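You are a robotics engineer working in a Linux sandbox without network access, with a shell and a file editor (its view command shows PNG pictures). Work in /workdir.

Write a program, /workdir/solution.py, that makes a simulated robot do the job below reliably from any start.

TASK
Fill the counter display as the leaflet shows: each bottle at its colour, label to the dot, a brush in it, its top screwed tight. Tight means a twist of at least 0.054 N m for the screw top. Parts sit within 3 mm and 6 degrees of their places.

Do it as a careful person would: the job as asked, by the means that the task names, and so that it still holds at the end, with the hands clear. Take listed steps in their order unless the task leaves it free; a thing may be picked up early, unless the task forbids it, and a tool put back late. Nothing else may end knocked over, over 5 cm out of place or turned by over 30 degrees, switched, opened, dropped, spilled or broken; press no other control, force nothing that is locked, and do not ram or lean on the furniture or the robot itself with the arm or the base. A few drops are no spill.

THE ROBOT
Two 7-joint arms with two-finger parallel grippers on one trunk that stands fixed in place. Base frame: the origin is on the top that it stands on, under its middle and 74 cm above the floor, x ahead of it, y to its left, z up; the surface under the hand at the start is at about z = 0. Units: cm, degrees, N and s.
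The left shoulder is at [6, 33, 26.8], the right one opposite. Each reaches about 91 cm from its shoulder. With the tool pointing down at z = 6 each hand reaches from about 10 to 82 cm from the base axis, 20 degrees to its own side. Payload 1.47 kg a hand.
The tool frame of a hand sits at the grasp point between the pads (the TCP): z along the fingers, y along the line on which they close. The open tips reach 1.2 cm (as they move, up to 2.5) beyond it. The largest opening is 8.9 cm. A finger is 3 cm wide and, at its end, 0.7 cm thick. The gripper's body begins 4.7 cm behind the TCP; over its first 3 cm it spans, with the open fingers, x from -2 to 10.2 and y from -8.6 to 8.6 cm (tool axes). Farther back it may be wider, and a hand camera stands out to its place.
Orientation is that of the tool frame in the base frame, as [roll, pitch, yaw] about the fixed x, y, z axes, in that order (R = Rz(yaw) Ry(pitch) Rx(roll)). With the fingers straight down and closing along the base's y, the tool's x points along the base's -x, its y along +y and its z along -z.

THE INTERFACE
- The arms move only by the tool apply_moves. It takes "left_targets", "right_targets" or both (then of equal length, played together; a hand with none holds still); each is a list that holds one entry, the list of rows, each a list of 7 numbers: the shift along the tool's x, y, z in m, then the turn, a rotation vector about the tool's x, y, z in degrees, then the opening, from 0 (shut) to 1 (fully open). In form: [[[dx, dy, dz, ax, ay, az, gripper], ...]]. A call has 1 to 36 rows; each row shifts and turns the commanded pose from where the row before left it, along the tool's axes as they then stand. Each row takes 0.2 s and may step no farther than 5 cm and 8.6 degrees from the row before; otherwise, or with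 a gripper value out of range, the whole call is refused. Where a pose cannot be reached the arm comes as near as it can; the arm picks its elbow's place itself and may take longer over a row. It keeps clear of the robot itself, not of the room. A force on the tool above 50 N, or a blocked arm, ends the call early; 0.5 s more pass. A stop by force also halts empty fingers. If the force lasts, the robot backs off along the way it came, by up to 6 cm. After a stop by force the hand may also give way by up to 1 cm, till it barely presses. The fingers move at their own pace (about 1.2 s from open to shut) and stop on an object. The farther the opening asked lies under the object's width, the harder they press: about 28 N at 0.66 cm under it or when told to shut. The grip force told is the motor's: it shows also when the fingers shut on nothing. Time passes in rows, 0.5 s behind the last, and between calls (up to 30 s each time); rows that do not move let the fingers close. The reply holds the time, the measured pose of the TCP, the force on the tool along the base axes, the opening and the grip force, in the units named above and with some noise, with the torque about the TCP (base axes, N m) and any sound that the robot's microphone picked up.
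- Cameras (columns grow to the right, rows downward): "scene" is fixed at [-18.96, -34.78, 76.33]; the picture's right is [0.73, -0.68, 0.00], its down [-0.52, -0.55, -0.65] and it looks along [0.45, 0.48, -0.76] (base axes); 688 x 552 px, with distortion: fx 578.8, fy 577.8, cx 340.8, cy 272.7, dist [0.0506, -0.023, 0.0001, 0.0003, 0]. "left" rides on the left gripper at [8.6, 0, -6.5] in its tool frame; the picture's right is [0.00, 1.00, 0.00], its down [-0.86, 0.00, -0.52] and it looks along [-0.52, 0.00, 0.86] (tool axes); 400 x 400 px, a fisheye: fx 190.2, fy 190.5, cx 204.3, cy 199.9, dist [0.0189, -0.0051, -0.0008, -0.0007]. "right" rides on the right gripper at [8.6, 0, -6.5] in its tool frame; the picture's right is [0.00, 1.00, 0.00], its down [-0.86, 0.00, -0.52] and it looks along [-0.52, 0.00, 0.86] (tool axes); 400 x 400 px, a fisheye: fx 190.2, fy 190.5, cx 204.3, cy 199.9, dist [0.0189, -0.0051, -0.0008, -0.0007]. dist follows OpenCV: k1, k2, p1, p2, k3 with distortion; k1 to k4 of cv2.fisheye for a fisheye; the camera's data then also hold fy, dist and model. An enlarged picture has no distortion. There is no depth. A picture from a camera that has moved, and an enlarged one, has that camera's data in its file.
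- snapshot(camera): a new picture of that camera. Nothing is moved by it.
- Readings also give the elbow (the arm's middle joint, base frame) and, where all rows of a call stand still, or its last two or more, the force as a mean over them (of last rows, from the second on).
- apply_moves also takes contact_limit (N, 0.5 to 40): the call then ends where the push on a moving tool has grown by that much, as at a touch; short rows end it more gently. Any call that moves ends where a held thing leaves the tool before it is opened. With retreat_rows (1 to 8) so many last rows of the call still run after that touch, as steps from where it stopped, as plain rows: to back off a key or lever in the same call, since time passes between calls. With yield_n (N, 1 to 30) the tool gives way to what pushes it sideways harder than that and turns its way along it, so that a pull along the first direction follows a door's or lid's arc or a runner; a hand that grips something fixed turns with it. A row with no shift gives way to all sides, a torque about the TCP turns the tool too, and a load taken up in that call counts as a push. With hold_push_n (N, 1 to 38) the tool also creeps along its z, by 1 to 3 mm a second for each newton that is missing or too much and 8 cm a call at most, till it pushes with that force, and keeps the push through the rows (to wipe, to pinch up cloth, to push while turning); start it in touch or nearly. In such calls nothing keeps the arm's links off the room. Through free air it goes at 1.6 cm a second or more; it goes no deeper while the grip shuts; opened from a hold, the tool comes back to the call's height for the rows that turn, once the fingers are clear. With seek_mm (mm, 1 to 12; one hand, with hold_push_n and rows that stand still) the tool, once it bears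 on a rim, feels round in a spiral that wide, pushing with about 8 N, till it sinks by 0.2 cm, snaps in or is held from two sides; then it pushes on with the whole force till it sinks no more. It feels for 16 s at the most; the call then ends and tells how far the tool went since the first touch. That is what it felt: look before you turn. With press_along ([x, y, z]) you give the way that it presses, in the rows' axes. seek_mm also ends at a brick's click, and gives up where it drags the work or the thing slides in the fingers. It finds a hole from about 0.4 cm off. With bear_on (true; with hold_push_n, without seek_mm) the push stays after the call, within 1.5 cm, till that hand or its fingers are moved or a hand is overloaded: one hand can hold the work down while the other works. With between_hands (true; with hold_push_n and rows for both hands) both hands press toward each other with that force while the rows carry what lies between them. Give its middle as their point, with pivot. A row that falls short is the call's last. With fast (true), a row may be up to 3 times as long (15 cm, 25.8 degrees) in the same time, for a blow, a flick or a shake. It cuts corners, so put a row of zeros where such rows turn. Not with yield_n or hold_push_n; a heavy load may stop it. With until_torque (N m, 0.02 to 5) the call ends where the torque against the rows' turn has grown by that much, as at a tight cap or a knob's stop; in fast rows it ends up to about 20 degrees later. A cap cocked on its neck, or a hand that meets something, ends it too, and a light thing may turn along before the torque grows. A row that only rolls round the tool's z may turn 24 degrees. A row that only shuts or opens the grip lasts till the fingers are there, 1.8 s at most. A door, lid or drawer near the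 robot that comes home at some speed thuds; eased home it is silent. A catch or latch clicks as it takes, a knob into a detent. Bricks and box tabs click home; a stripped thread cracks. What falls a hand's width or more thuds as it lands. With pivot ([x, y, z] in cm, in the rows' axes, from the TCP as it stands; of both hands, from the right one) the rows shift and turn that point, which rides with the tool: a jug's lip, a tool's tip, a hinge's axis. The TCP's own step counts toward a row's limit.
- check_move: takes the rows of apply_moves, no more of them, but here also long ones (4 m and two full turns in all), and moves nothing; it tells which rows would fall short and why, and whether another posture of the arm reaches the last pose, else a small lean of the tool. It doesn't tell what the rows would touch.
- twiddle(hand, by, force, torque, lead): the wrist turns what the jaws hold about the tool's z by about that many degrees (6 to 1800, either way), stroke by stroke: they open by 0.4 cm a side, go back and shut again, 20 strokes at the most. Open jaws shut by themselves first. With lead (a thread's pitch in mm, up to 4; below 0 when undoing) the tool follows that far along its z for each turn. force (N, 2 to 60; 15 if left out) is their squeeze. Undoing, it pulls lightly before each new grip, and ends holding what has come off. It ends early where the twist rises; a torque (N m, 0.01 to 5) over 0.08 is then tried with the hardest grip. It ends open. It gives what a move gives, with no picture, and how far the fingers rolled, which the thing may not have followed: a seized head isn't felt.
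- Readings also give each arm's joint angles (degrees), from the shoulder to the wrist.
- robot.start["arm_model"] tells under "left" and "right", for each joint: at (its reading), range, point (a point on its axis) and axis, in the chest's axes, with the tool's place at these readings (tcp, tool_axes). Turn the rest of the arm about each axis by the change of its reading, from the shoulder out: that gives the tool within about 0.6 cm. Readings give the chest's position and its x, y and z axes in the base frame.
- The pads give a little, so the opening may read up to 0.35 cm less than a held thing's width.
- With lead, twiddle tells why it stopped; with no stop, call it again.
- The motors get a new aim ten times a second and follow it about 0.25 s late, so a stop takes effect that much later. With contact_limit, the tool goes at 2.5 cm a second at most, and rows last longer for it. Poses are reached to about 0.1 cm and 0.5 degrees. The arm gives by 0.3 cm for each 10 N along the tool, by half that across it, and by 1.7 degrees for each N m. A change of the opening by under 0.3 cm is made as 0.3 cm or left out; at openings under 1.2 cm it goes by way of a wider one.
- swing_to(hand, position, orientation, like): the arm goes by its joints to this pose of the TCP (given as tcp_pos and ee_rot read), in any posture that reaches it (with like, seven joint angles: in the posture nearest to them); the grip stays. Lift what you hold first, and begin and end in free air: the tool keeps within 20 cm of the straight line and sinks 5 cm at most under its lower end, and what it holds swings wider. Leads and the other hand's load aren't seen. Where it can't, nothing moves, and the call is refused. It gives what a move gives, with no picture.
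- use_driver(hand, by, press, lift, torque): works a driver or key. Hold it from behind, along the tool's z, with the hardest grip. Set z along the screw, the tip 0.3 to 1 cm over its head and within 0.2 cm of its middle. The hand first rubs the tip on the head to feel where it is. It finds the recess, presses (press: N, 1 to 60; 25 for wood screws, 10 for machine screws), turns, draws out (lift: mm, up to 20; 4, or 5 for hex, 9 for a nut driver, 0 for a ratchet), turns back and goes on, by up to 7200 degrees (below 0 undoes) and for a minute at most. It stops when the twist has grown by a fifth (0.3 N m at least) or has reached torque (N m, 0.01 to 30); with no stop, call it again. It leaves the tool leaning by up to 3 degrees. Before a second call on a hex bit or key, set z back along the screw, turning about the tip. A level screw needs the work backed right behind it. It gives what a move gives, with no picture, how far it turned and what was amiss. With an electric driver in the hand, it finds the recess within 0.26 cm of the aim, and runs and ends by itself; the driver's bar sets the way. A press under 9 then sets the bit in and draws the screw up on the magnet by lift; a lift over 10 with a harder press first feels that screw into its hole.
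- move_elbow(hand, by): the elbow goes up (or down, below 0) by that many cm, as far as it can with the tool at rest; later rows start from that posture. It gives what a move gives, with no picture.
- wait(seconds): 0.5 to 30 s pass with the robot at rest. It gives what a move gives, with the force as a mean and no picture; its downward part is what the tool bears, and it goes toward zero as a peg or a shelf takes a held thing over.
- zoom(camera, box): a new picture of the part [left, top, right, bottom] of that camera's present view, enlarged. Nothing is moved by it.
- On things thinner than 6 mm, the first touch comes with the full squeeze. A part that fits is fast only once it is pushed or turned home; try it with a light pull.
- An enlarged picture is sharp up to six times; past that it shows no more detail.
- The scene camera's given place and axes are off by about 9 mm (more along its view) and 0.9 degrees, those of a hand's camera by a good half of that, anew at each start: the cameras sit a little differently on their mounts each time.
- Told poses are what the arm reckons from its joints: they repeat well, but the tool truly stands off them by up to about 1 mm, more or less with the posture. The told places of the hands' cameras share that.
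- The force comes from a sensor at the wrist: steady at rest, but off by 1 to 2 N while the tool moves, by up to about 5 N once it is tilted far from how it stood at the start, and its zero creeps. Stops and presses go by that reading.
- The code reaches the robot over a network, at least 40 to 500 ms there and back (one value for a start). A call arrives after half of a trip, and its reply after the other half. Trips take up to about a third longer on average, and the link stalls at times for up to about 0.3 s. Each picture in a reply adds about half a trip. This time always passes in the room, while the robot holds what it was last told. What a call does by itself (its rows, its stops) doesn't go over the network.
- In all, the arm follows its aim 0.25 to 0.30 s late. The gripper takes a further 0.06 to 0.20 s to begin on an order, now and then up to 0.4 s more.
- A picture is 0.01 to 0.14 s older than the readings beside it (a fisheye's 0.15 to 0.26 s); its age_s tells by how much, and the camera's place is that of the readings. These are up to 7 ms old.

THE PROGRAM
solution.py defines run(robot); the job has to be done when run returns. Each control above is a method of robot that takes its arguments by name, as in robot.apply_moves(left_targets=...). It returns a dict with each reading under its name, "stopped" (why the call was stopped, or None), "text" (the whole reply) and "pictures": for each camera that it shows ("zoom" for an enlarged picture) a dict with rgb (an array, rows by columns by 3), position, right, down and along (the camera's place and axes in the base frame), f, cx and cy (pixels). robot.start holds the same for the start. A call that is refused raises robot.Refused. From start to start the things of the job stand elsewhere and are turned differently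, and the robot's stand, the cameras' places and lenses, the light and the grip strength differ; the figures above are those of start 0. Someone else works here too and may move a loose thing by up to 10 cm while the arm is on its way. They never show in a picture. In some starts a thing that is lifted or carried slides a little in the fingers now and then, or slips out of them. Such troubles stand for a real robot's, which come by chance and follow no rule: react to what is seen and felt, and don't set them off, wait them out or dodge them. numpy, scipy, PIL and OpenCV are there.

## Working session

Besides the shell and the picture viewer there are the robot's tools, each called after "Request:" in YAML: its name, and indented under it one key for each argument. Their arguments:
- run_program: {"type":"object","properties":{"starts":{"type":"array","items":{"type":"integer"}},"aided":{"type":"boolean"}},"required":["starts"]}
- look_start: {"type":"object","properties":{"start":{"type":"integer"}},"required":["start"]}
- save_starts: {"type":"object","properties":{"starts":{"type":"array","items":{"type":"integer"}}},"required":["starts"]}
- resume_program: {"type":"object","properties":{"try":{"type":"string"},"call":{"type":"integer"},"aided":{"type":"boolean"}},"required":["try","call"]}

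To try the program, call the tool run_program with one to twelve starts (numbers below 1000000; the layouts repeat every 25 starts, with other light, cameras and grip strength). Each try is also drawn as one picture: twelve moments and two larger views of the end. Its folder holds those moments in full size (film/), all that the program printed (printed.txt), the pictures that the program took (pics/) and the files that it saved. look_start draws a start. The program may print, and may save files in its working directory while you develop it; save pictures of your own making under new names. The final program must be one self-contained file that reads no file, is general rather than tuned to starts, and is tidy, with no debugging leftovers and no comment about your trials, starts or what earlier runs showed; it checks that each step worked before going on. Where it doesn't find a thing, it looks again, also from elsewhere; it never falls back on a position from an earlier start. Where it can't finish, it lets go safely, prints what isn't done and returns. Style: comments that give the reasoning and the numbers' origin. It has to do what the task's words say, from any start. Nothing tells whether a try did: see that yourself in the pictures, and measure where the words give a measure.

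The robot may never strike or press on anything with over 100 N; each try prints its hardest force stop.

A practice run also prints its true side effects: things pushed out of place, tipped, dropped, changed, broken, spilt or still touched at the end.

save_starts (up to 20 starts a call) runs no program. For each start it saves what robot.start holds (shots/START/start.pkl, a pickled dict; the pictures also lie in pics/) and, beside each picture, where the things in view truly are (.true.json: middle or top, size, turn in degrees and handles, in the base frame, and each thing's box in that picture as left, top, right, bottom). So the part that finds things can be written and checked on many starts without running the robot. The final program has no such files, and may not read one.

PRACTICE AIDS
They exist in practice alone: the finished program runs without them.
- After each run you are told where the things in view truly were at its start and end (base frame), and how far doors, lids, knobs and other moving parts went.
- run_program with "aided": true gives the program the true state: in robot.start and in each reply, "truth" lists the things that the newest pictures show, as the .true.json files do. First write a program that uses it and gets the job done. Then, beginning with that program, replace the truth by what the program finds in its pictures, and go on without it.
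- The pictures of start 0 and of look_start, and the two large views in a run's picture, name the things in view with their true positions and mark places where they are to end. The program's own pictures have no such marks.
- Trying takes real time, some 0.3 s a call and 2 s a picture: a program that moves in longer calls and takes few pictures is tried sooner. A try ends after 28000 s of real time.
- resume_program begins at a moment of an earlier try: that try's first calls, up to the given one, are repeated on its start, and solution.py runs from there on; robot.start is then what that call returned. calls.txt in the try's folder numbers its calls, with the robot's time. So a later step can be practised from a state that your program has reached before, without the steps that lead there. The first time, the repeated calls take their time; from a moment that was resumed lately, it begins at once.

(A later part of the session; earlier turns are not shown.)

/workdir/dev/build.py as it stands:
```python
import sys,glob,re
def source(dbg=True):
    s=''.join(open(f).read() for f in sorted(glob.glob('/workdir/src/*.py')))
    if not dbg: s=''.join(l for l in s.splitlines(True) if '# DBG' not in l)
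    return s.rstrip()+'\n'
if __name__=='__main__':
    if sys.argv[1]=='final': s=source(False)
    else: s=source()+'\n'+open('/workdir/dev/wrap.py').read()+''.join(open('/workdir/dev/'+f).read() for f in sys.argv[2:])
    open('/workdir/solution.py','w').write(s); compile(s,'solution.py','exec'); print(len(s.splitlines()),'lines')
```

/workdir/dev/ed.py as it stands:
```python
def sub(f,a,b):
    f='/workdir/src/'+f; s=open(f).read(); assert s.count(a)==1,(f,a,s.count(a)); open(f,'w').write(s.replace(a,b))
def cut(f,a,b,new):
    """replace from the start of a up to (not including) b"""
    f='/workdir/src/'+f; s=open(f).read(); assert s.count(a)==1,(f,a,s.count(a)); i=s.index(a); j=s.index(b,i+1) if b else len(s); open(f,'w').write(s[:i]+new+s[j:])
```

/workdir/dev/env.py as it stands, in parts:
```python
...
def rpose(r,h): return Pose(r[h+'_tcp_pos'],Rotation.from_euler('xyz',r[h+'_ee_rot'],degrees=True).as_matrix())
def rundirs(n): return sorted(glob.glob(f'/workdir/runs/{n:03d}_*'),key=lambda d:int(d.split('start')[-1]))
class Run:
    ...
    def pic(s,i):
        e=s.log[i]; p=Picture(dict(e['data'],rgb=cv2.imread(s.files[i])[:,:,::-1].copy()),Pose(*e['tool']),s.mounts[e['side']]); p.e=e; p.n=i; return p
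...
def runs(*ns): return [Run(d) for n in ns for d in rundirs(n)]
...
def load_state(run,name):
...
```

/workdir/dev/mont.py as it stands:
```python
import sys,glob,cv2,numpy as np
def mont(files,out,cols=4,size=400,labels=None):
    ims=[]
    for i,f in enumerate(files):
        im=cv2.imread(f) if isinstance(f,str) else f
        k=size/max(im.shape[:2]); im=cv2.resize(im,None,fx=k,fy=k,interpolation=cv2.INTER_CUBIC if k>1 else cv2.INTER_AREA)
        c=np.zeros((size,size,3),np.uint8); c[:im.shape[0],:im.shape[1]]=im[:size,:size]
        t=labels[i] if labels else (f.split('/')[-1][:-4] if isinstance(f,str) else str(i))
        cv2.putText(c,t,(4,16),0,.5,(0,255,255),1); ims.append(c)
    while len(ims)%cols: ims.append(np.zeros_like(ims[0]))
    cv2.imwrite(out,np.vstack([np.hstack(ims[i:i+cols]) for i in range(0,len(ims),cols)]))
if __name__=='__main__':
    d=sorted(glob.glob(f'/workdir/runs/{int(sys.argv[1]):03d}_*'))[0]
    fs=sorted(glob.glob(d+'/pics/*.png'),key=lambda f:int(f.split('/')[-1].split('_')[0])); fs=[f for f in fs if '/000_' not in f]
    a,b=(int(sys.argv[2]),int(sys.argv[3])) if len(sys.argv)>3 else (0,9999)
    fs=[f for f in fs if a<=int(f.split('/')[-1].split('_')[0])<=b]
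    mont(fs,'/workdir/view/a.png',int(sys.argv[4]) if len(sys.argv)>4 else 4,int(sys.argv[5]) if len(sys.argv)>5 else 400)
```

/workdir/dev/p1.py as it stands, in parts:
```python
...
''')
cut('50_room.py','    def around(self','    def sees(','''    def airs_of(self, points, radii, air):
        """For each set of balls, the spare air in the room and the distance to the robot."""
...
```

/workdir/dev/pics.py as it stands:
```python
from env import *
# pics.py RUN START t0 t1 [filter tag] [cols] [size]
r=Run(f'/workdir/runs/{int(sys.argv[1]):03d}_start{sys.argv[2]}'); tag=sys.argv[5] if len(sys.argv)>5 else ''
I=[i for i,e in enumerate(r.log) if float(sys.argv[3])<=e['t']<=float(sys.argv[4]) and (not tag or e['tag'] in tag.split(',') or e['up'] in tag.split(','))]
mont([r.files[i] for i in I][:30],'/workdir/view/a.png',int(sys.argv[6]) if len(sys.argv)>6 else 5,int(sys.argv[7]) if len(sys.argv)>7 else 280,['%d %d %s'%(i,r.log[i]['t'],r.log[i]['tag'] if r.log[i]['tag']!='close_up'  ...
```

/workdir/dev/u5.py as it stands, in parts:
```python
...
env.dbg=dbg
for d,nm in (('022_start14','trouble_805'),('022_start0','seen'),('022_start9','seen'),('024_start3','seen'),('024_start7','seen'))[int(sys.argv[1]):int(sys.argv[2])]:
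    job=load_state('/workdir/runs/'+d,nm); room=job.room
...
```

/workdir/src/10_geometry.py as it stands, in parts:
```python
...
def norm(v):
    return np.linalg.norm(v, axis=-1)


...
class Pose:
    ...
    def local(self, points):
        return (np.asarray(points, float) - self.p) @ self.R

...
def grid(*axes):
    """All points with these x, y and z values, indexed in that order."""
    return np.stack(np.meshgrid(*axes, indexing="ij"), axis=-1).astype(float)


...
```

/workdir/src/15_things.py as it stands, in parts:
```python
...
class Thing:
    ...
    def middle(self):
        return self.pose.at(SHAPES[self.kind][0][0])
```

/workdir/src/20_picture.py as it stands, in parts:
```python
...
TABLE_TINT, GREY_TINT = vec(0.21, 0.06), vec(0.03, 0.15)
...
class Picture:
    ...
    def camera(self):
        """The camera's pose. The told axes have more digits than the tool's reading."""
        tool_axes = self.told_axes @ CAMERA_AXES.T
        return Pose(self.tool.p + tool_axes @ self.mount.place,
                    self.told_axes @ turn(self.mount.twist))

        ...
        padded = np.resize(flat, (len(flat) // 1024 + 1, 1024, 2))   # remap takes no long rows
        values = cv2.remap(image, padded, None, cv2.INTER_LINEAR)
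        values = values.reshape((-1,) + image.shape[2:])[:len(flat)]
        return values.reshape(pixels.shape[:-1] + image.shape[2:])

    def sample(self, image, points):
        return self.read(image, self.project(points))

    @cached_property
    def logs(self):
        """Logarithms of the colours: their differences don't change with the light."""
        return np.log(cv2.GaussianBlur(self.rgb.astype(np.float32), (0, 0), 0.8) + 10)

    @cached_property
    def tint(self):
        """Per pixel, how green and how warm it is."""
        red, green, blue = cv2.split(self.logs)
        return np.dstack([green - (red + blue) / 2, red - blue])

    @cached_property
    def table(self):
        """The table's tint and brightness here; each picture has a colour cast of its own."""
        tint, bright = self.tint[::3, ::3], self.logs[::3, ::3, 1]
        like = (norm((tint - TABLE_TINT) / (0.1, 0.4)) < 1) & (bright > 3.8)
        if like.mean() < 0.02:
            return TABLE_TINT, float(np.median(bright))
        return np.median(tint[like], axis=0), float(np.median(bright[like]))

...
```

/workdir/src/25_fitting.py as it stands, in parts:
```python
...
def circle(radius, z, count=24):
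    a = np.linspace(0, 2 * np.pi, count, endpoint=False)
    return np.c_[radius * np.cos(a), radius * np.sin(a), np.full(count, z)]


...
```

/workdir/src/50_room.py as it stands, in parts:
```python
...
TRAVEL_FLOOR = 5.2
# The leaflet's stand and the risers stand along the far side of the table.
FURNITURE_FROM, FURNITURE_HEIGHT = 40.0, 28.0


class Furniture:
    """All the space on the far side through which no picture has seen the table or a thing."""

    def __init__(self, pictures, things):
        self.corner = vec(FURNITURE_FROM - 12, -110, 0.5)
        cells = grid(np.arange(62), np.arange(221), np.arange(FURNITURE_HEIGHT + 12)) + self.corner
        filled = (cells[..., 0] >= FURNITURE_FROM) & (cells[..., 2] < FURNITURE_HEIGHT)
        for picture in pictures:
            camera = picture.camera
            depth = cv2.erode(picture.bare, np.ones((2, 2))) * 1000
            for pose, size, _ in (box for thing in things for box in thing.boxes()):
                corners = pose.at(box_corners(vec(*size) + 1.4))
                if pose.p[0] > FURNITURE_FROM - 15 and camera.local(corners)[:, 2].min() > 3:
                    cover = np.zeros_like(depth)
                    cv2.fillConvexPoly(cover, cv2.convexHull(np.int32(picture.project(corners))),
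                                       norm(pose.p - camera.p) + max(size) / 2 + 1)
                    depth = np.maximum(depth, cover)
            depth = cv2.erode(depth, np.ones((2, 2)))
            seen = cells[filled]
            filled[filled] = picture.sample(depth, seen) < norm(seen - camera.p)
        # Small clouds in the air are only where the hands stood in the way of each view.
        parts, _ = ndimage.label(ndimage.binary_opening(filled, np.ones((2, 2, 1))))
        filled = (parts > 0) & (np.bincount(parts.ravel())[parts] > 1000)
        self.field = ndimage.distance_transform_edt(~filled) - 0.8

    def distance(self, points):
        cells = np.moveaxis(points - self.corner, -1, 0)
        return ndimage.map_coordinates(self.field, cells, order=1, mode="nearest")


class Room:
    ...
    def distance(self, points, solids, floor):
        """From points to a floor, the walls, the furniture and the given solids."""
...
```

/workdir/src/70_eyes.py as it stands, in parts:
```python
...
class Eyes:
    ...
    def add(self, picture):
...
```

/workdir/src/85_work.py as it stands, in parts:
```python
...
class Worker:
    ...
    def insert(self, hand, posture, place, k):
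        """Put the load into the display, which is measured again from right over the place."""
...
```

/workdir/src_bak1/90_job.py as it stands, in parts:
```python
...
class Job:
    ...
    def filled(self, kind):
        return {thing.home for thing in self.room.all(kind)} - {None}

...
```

View /workdir/view/a.png

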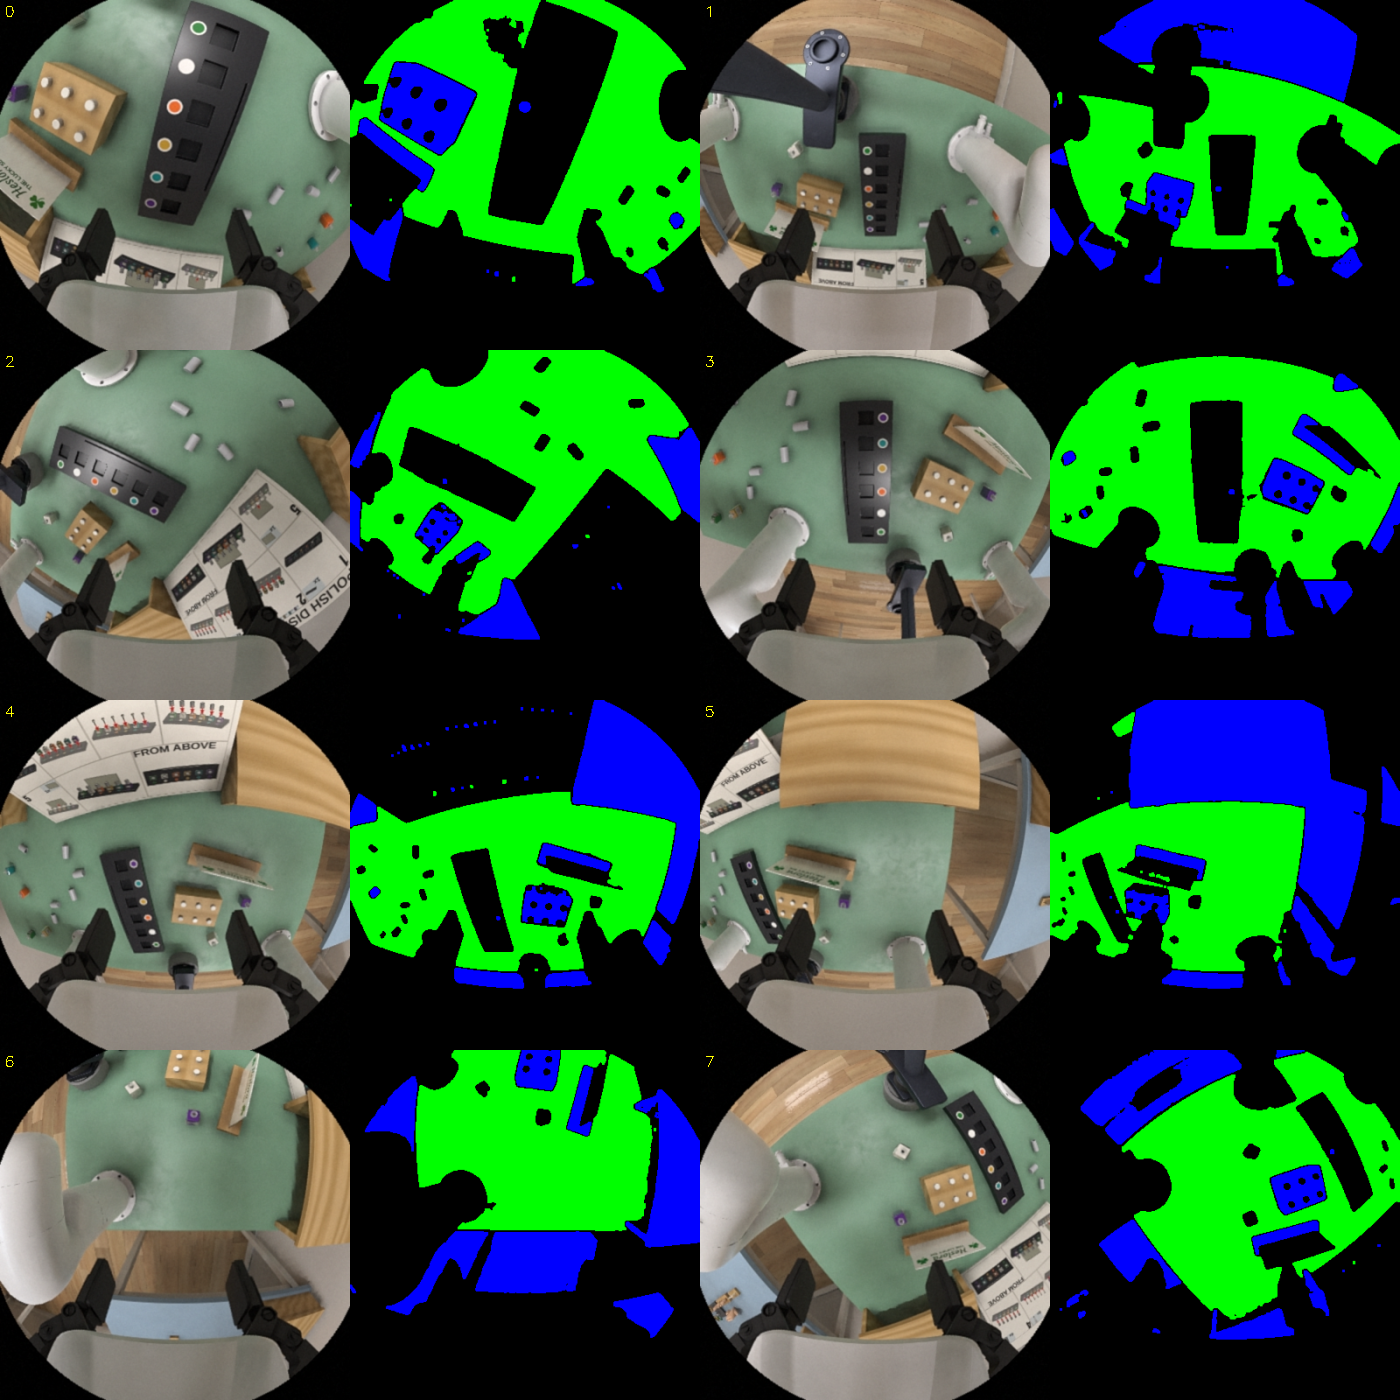

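```bash
cd /workdir/dev && cat > u9.py <<'EOF'
from env import *
done=set()
for r in runs(24,23,22,19,18):
    if r.n in done: continue
    done.add(r.n)
    P=[r.pic(i) for i,e in enumerate(r.log) if e['tag'] in('overview','learn_camera','look_round') and e['data'].get('model')=='fisheye' and e['t']<200]
    P=[p for p in P if p.camera.p[2]>30]
    out=[]
    for p in P:
        t=p.tint-p.table[0]+TABLE_TINT
        p.wood=cv2.erode(np.uint8((t[...,1]>0.45)&(t[...,0]<0.17)&(p.logs[...,1]>3.6)),np.ones((5,5))).astype(np.float32)
    for side in (1,-1):
        S=[]; Z=np.arange(4,24,0.25)
        for z in Z:
            pts=grid(np.arange(42,76,.3),side*np.arange(15,100,.3),[z])[:,:,0]
            A=[]
            for p in P:
                v=p.camera.local(pts); ok=(v[...,2]>.5*norm(v))&(norm(v)<55)&(p.sample(p.wood,pts)>.9)
                if ok.sum()<300: continue
                g=p.sample(p.logs[...,2].copy(),pts); w=ok.astype(np.float32)
                hp=(g-cv2.GaussianBlur(g*w,(0,0),6)/(cv2.GaussianBlur(w,(0,0),6)+1e-6))*w
                A.append(np.clip(hp,-.08,.08))
            A=np.array(A); S.append(((A.sum(0)**2).sum()-(A**2).sum())/max((A**2).sum(),1e-6) if len(A) else 0)
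        out.append('%.1f (%.2f)'%(Z[np.argmax(S)],max(S)))
    print(r.n,len(P),out,end=' ; ',flush=True)
EOF
timeout 550 python3 u9.py
```

```text
3 17 ['12.0 (2.63)', '11.8 (1.23)'] ; 7 17 ['11.8 (0.92)', '12.0 (2.94)'] ; 9 17 ['11.8 (1.37)', '11.8 (1.75)'] ; 14 17 ['11.8 (0.52)', '11.8 (2.16)'] ; 2 19 ['12.0 (2.72)', '11.8 (1.12)'] ; 0 17 ['11.8 (0.79)', '11.8 (1.93)'] ; 5 15 ['12.0 (1.14)', '11.8 (1.51)'] ; 13 15 ['12.0 (1.21)', '11.8 (0.79)'] ; 17 14 ['12.0 (0.55)', '11.8 (0.74)'] ; 20 14 ['12.0 (0.98)', '11.8 (1.16)'] ; 21 15 ['11.8 (0.48)', '11.8 (1.11)'] ; 24 15 ['11.8 (2.20)', '11.8 (1.05)'] ; 6 13 ['11.8 (1.22)', '9.0 (0.27)'] ; 
```

```bash
cd /workdir/dev && cat > /tmp/e.py <<'EOF'
import sys; sys.path.insert(0,'/workdir/dev')
from ed import *
sub('20_picture.py','''    @cached_property
    def white(self):''','''    @cached_property
    def wood(self):
        """1 well inside the warm tint of wood; the margin drops the leaflet's small prints."""
        green, warm = cv2.split(np.float32(self.tint - self.table[0] + TABLE_TINT))
        wood = (warm > 0.45) & (green < 0.17) & (self.logs[..., 1] > 3.6)
        wood = cv2.morphologyEx(np.uint8(wood), cv2.MORPH_OPEN, np.ones((11, 11)))
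        return cv2.erode(wood, np.ones((5, 5))).astype(np.float32)

    @cached_property
    def white(self):''')
sub('50_room.py','''# The leaflet's stand and the risers stand along the far side of the table.
FURNITURE_FROM, FURNITURE_HEIGHT = 40.0, 28.0
''','''# The leaflet's stand and two wooden risers stand along the far side of the table.
FURNITURE_FROM, FURNITURE_HEIGHT, RISER_HEIGHT = 40.0, 28.0, 12.0
''')
sub('50_room.py','''    """All the space on the far side through which no picture has seen the table or a thing."""
''','''    """All the space on the far side that no picture has seen through.

    A line of sight is free as far as the table, a known thing or the top of a riser.
    """
''')
sub('50_room.py','''            filled[filled] = picture.sample(depth, seen) < norm(seen - camera.p)
''','''            over_wood = (seen[:, 2] > RISER_HEIGHT + 1) & (picture.sample(picture.wood, seen) > 0.9)
            filled[filled] = (picture.sample(depth, seen) < norm(seen - camera.p)) & ~over_wood
''')
EOF
python3 /tmp/e.py; cat > u8.py <<'EOF'
from env import *
ims=[];lab=[]
for d,nm in (('022_start14','seen'),('022_start0','seen'),('024_start7','seen'),('024_start9','seen'),('024_start3','seen'),('023_start2','seen')):
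    job=load_state('/workdir/runs/'+d,nm); room=job.room; r=Run('/workdir/runs/'+d)
    P=[r.pic(i) for i,e in enumerate(r.log) if e['tag'] in('overview','learn_camera','look_round') and e['data'].get('model')=='fisheye' and e['t']<200]
    for F in (room.furniture,Furniture(P,room.things)):
        X,Y=np.meshgrid(np.arange(20,80),np.arange(-80,100),indexing='ij'); H=np.zeros(X.shape)
        for z in range(1,30): H[F.distance(np.stack([X,Y,np.full(X.shape,z)],-1).astype(float))<0]=z
        im=cv2.resize(cv2.applyColorMap(np.uint8(H*9),cv2.COLORMAP_JET),None,fx=4,fy=4,interpolation=0)
        for t in room.things:
            if t.kind in('top','bottle'): cv2.circle(im,(int((t.middle[1]+80.5)*4),int((t.middle[0]-19.5)*4)),5,(255,255,255),-1)
        cv2.putText(im,d,(4,16),0,.5,(0,255,255),1); ims.append(im)
cv2.imwrite('/workdir/view/a.png',np.vstack([np.hstack(ims[i:i+2]) for i in range(0,len(ims),2)]))
EOF
timeout 500 python3 u8.py
```

```text
Traceback (most recent call last):
  File "/workdir/dev/u8.py", line 4, in <module>
    job=load_state('/workdir/runs/'+d,nm); room=job.room; r=Run('/workdir/runs/'+d)
  File "/workdir/dev/env.py", line 27, in load_state
    d=run.d if hasattr(run,'d') else run; S=pickle.load(open(sorted(glob.glob(f'{d}/state_{name}*.pkl'))[0],'rb')); st=pickle.load(open(d+'/log.pkl','rb'))['start']
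                                                             ~~~~~~~~~~~~~~~~~~~~~~~~~~~~~~~~~~~~~~~~~~~^^^
IndexError: list index out of range
```

View /workdir/view/a.png

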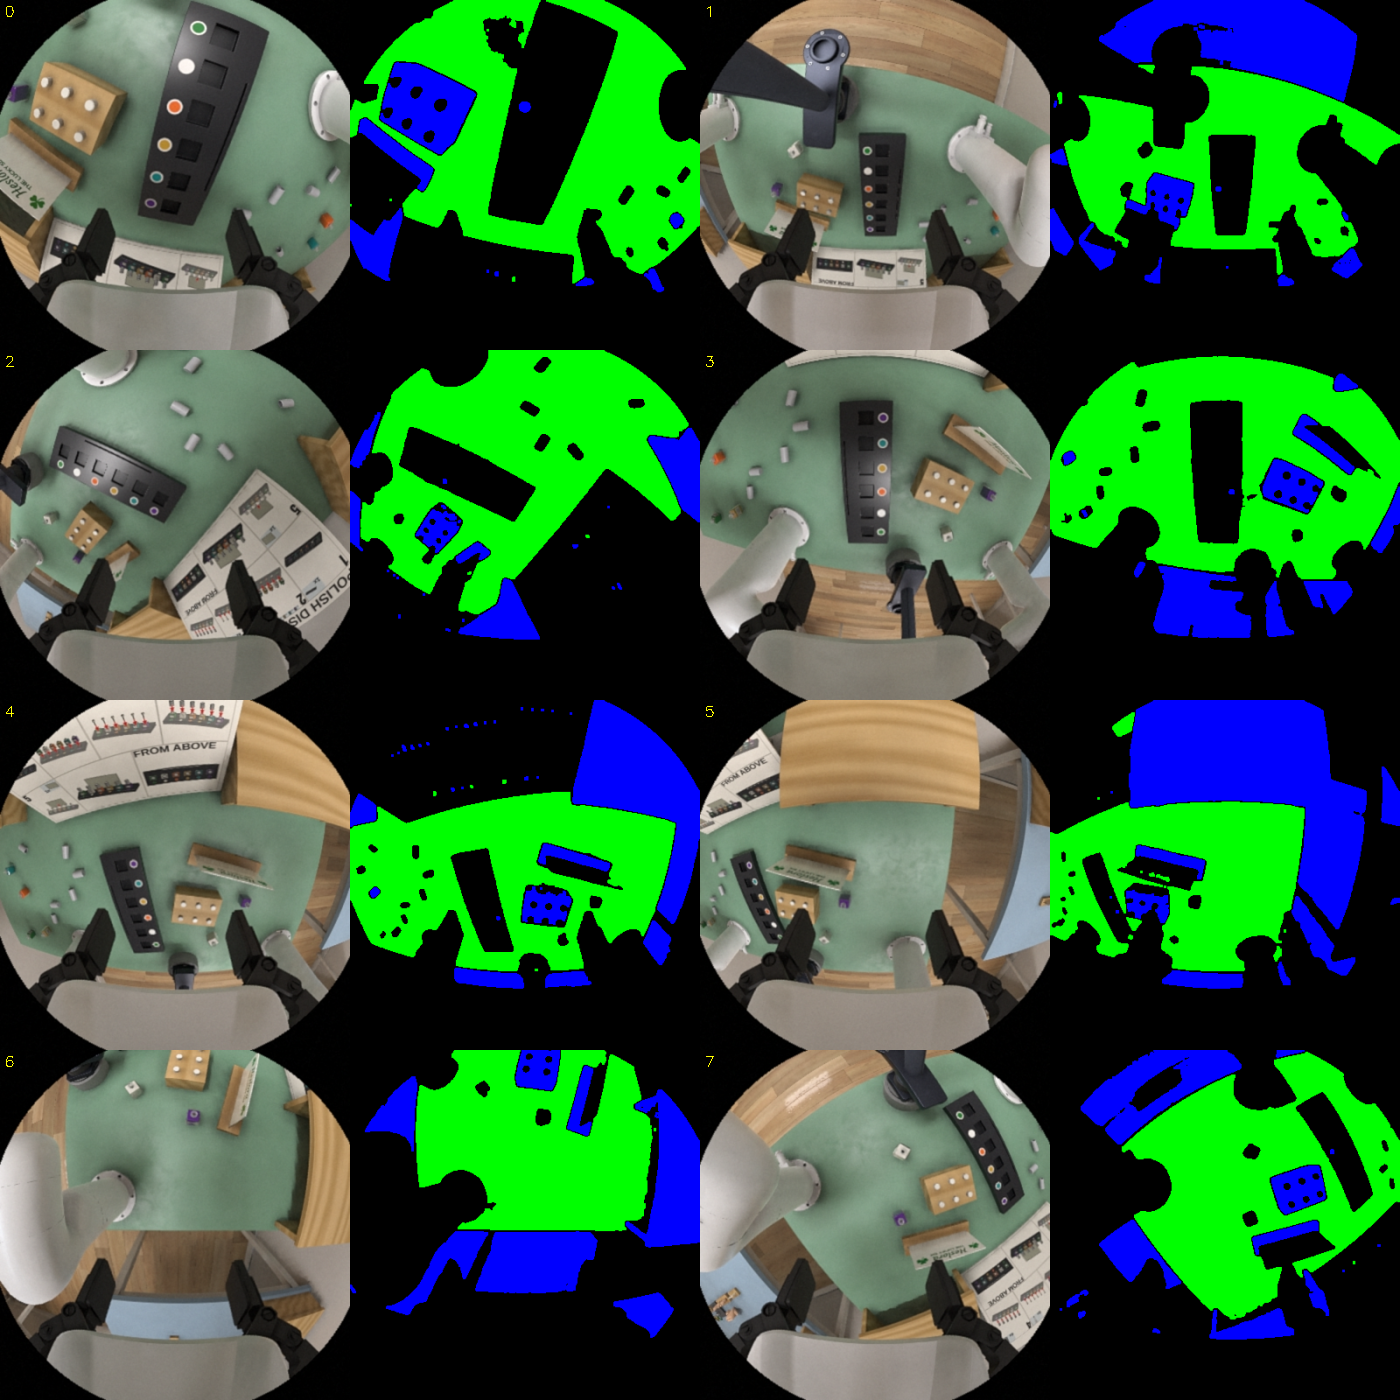

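```bash
cd /workdir/dev && ls ../runs/02[2-4]*/state_seen* | tr '\n' ' '; sed -i "s/('022_start14','seen')/('024_start14','seen')/; s/,('023_start2','seen')/,('022_start3','seen')/" u8.py && timeout 500 python3 u8.py
```

```text
../runs/022_start0/state_seen_191.pkl ../runs/022_start14/state_seen_220.pkl ../runs/022_start3/state_seen_247.pkl ../runs/022_start9/state_seen_252.pkl ../runs/024_start14/state_seen_217.pkl ../runs/024_start3/state_seen_257.pkl ../runs/024_start7/state_seen_214.pkl ../runs/024_start9/state_seen_240.pkl 
```

View /workdir/view/a.png

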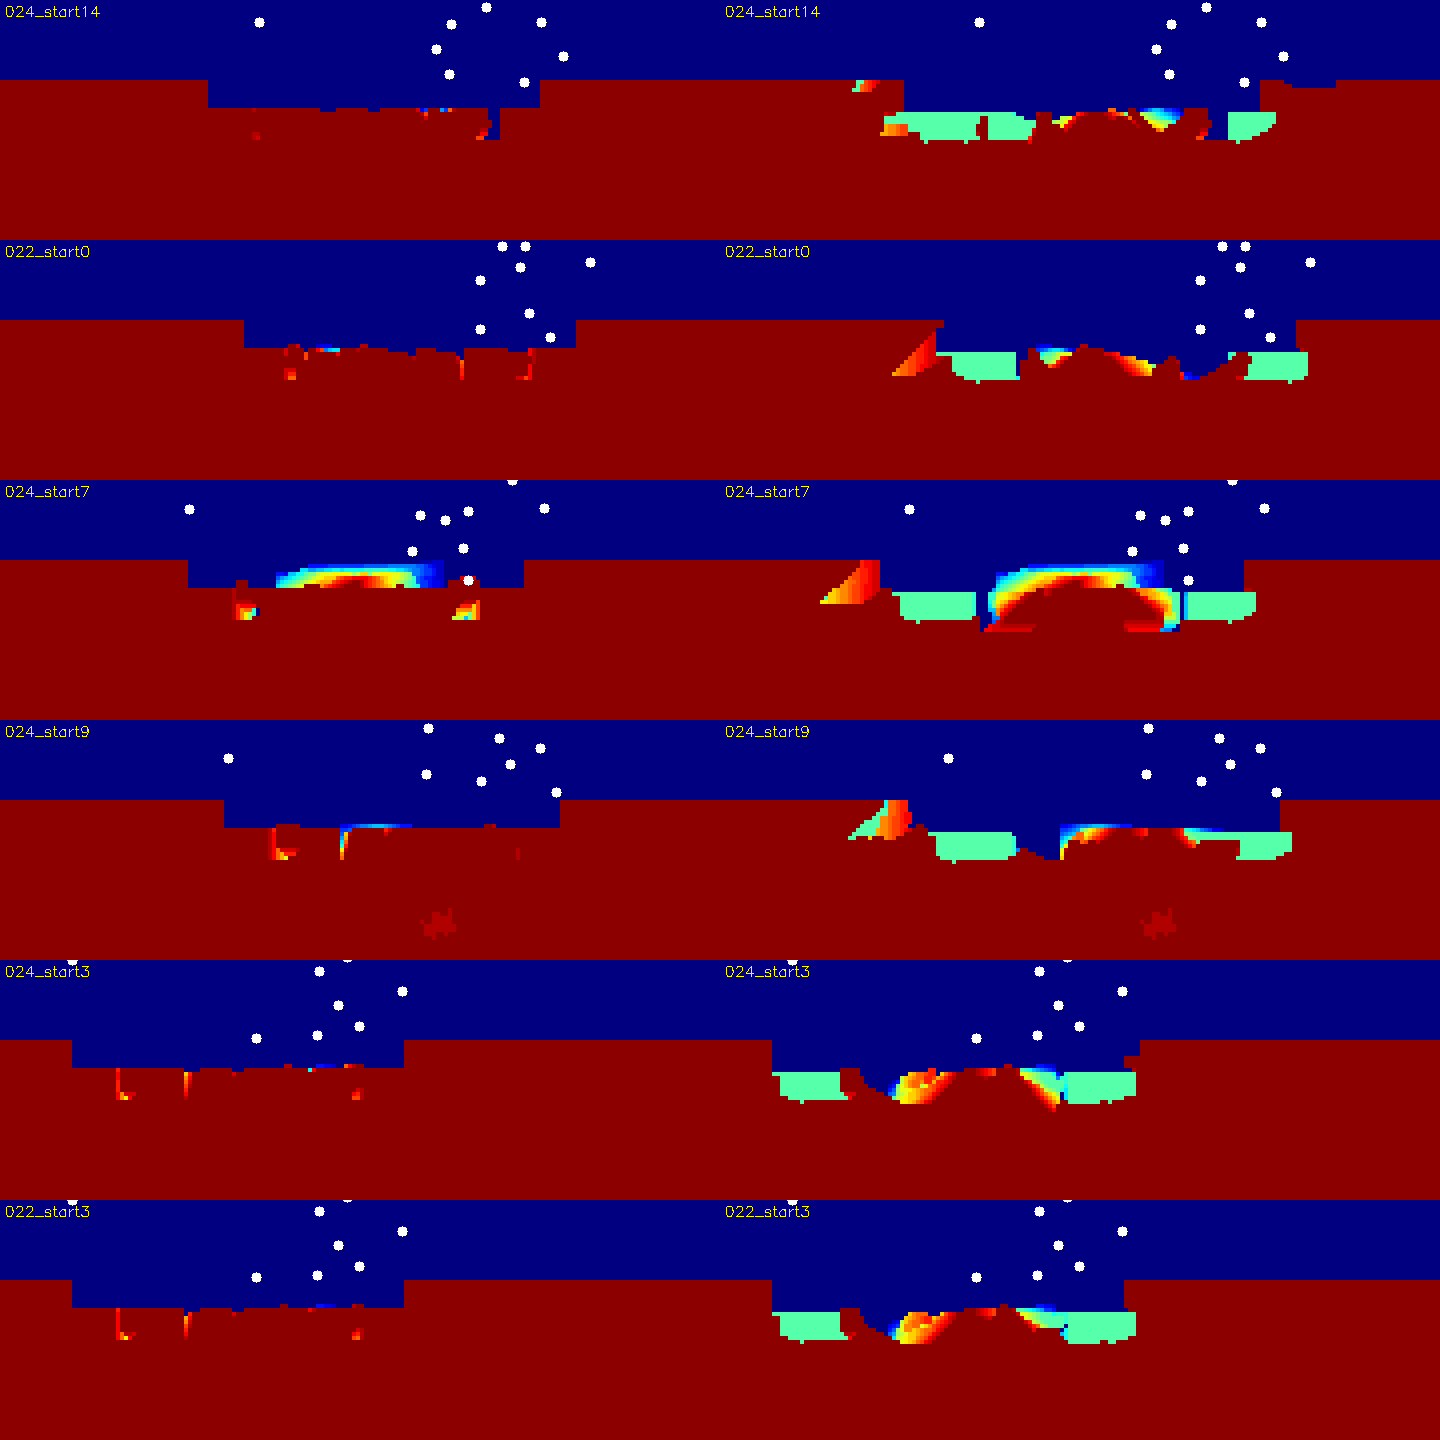

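```bash
cd /workdir/dev && python3 pics.py 24 7 171 176 '' 2 500; cat ../runs/02[2-4]*/trace.txt ../runs/019*/trace.txt | grep recognise | sed 's/.*\] \[//; s/\]//' | awk '{n=split($0,a," "); b=0;s=0;bi=0;si=0; for(i=1;i<=n;i++){ if(a[i]>b){s=b;si=bi;b=a[i];bi=i} else if(a[i]>s){s=a[i];si=i} } if(b>0.69) print bi,si,int((b-s)*20)/20}' | sort | uniq -c | awk '$4<0.16' | tr '\n' ';'
```

```text
      6 1 3 0;     31 1 3 0.05;      3 1 3 0.1;     14 1 3 0.15;      1 3 1 0;
```

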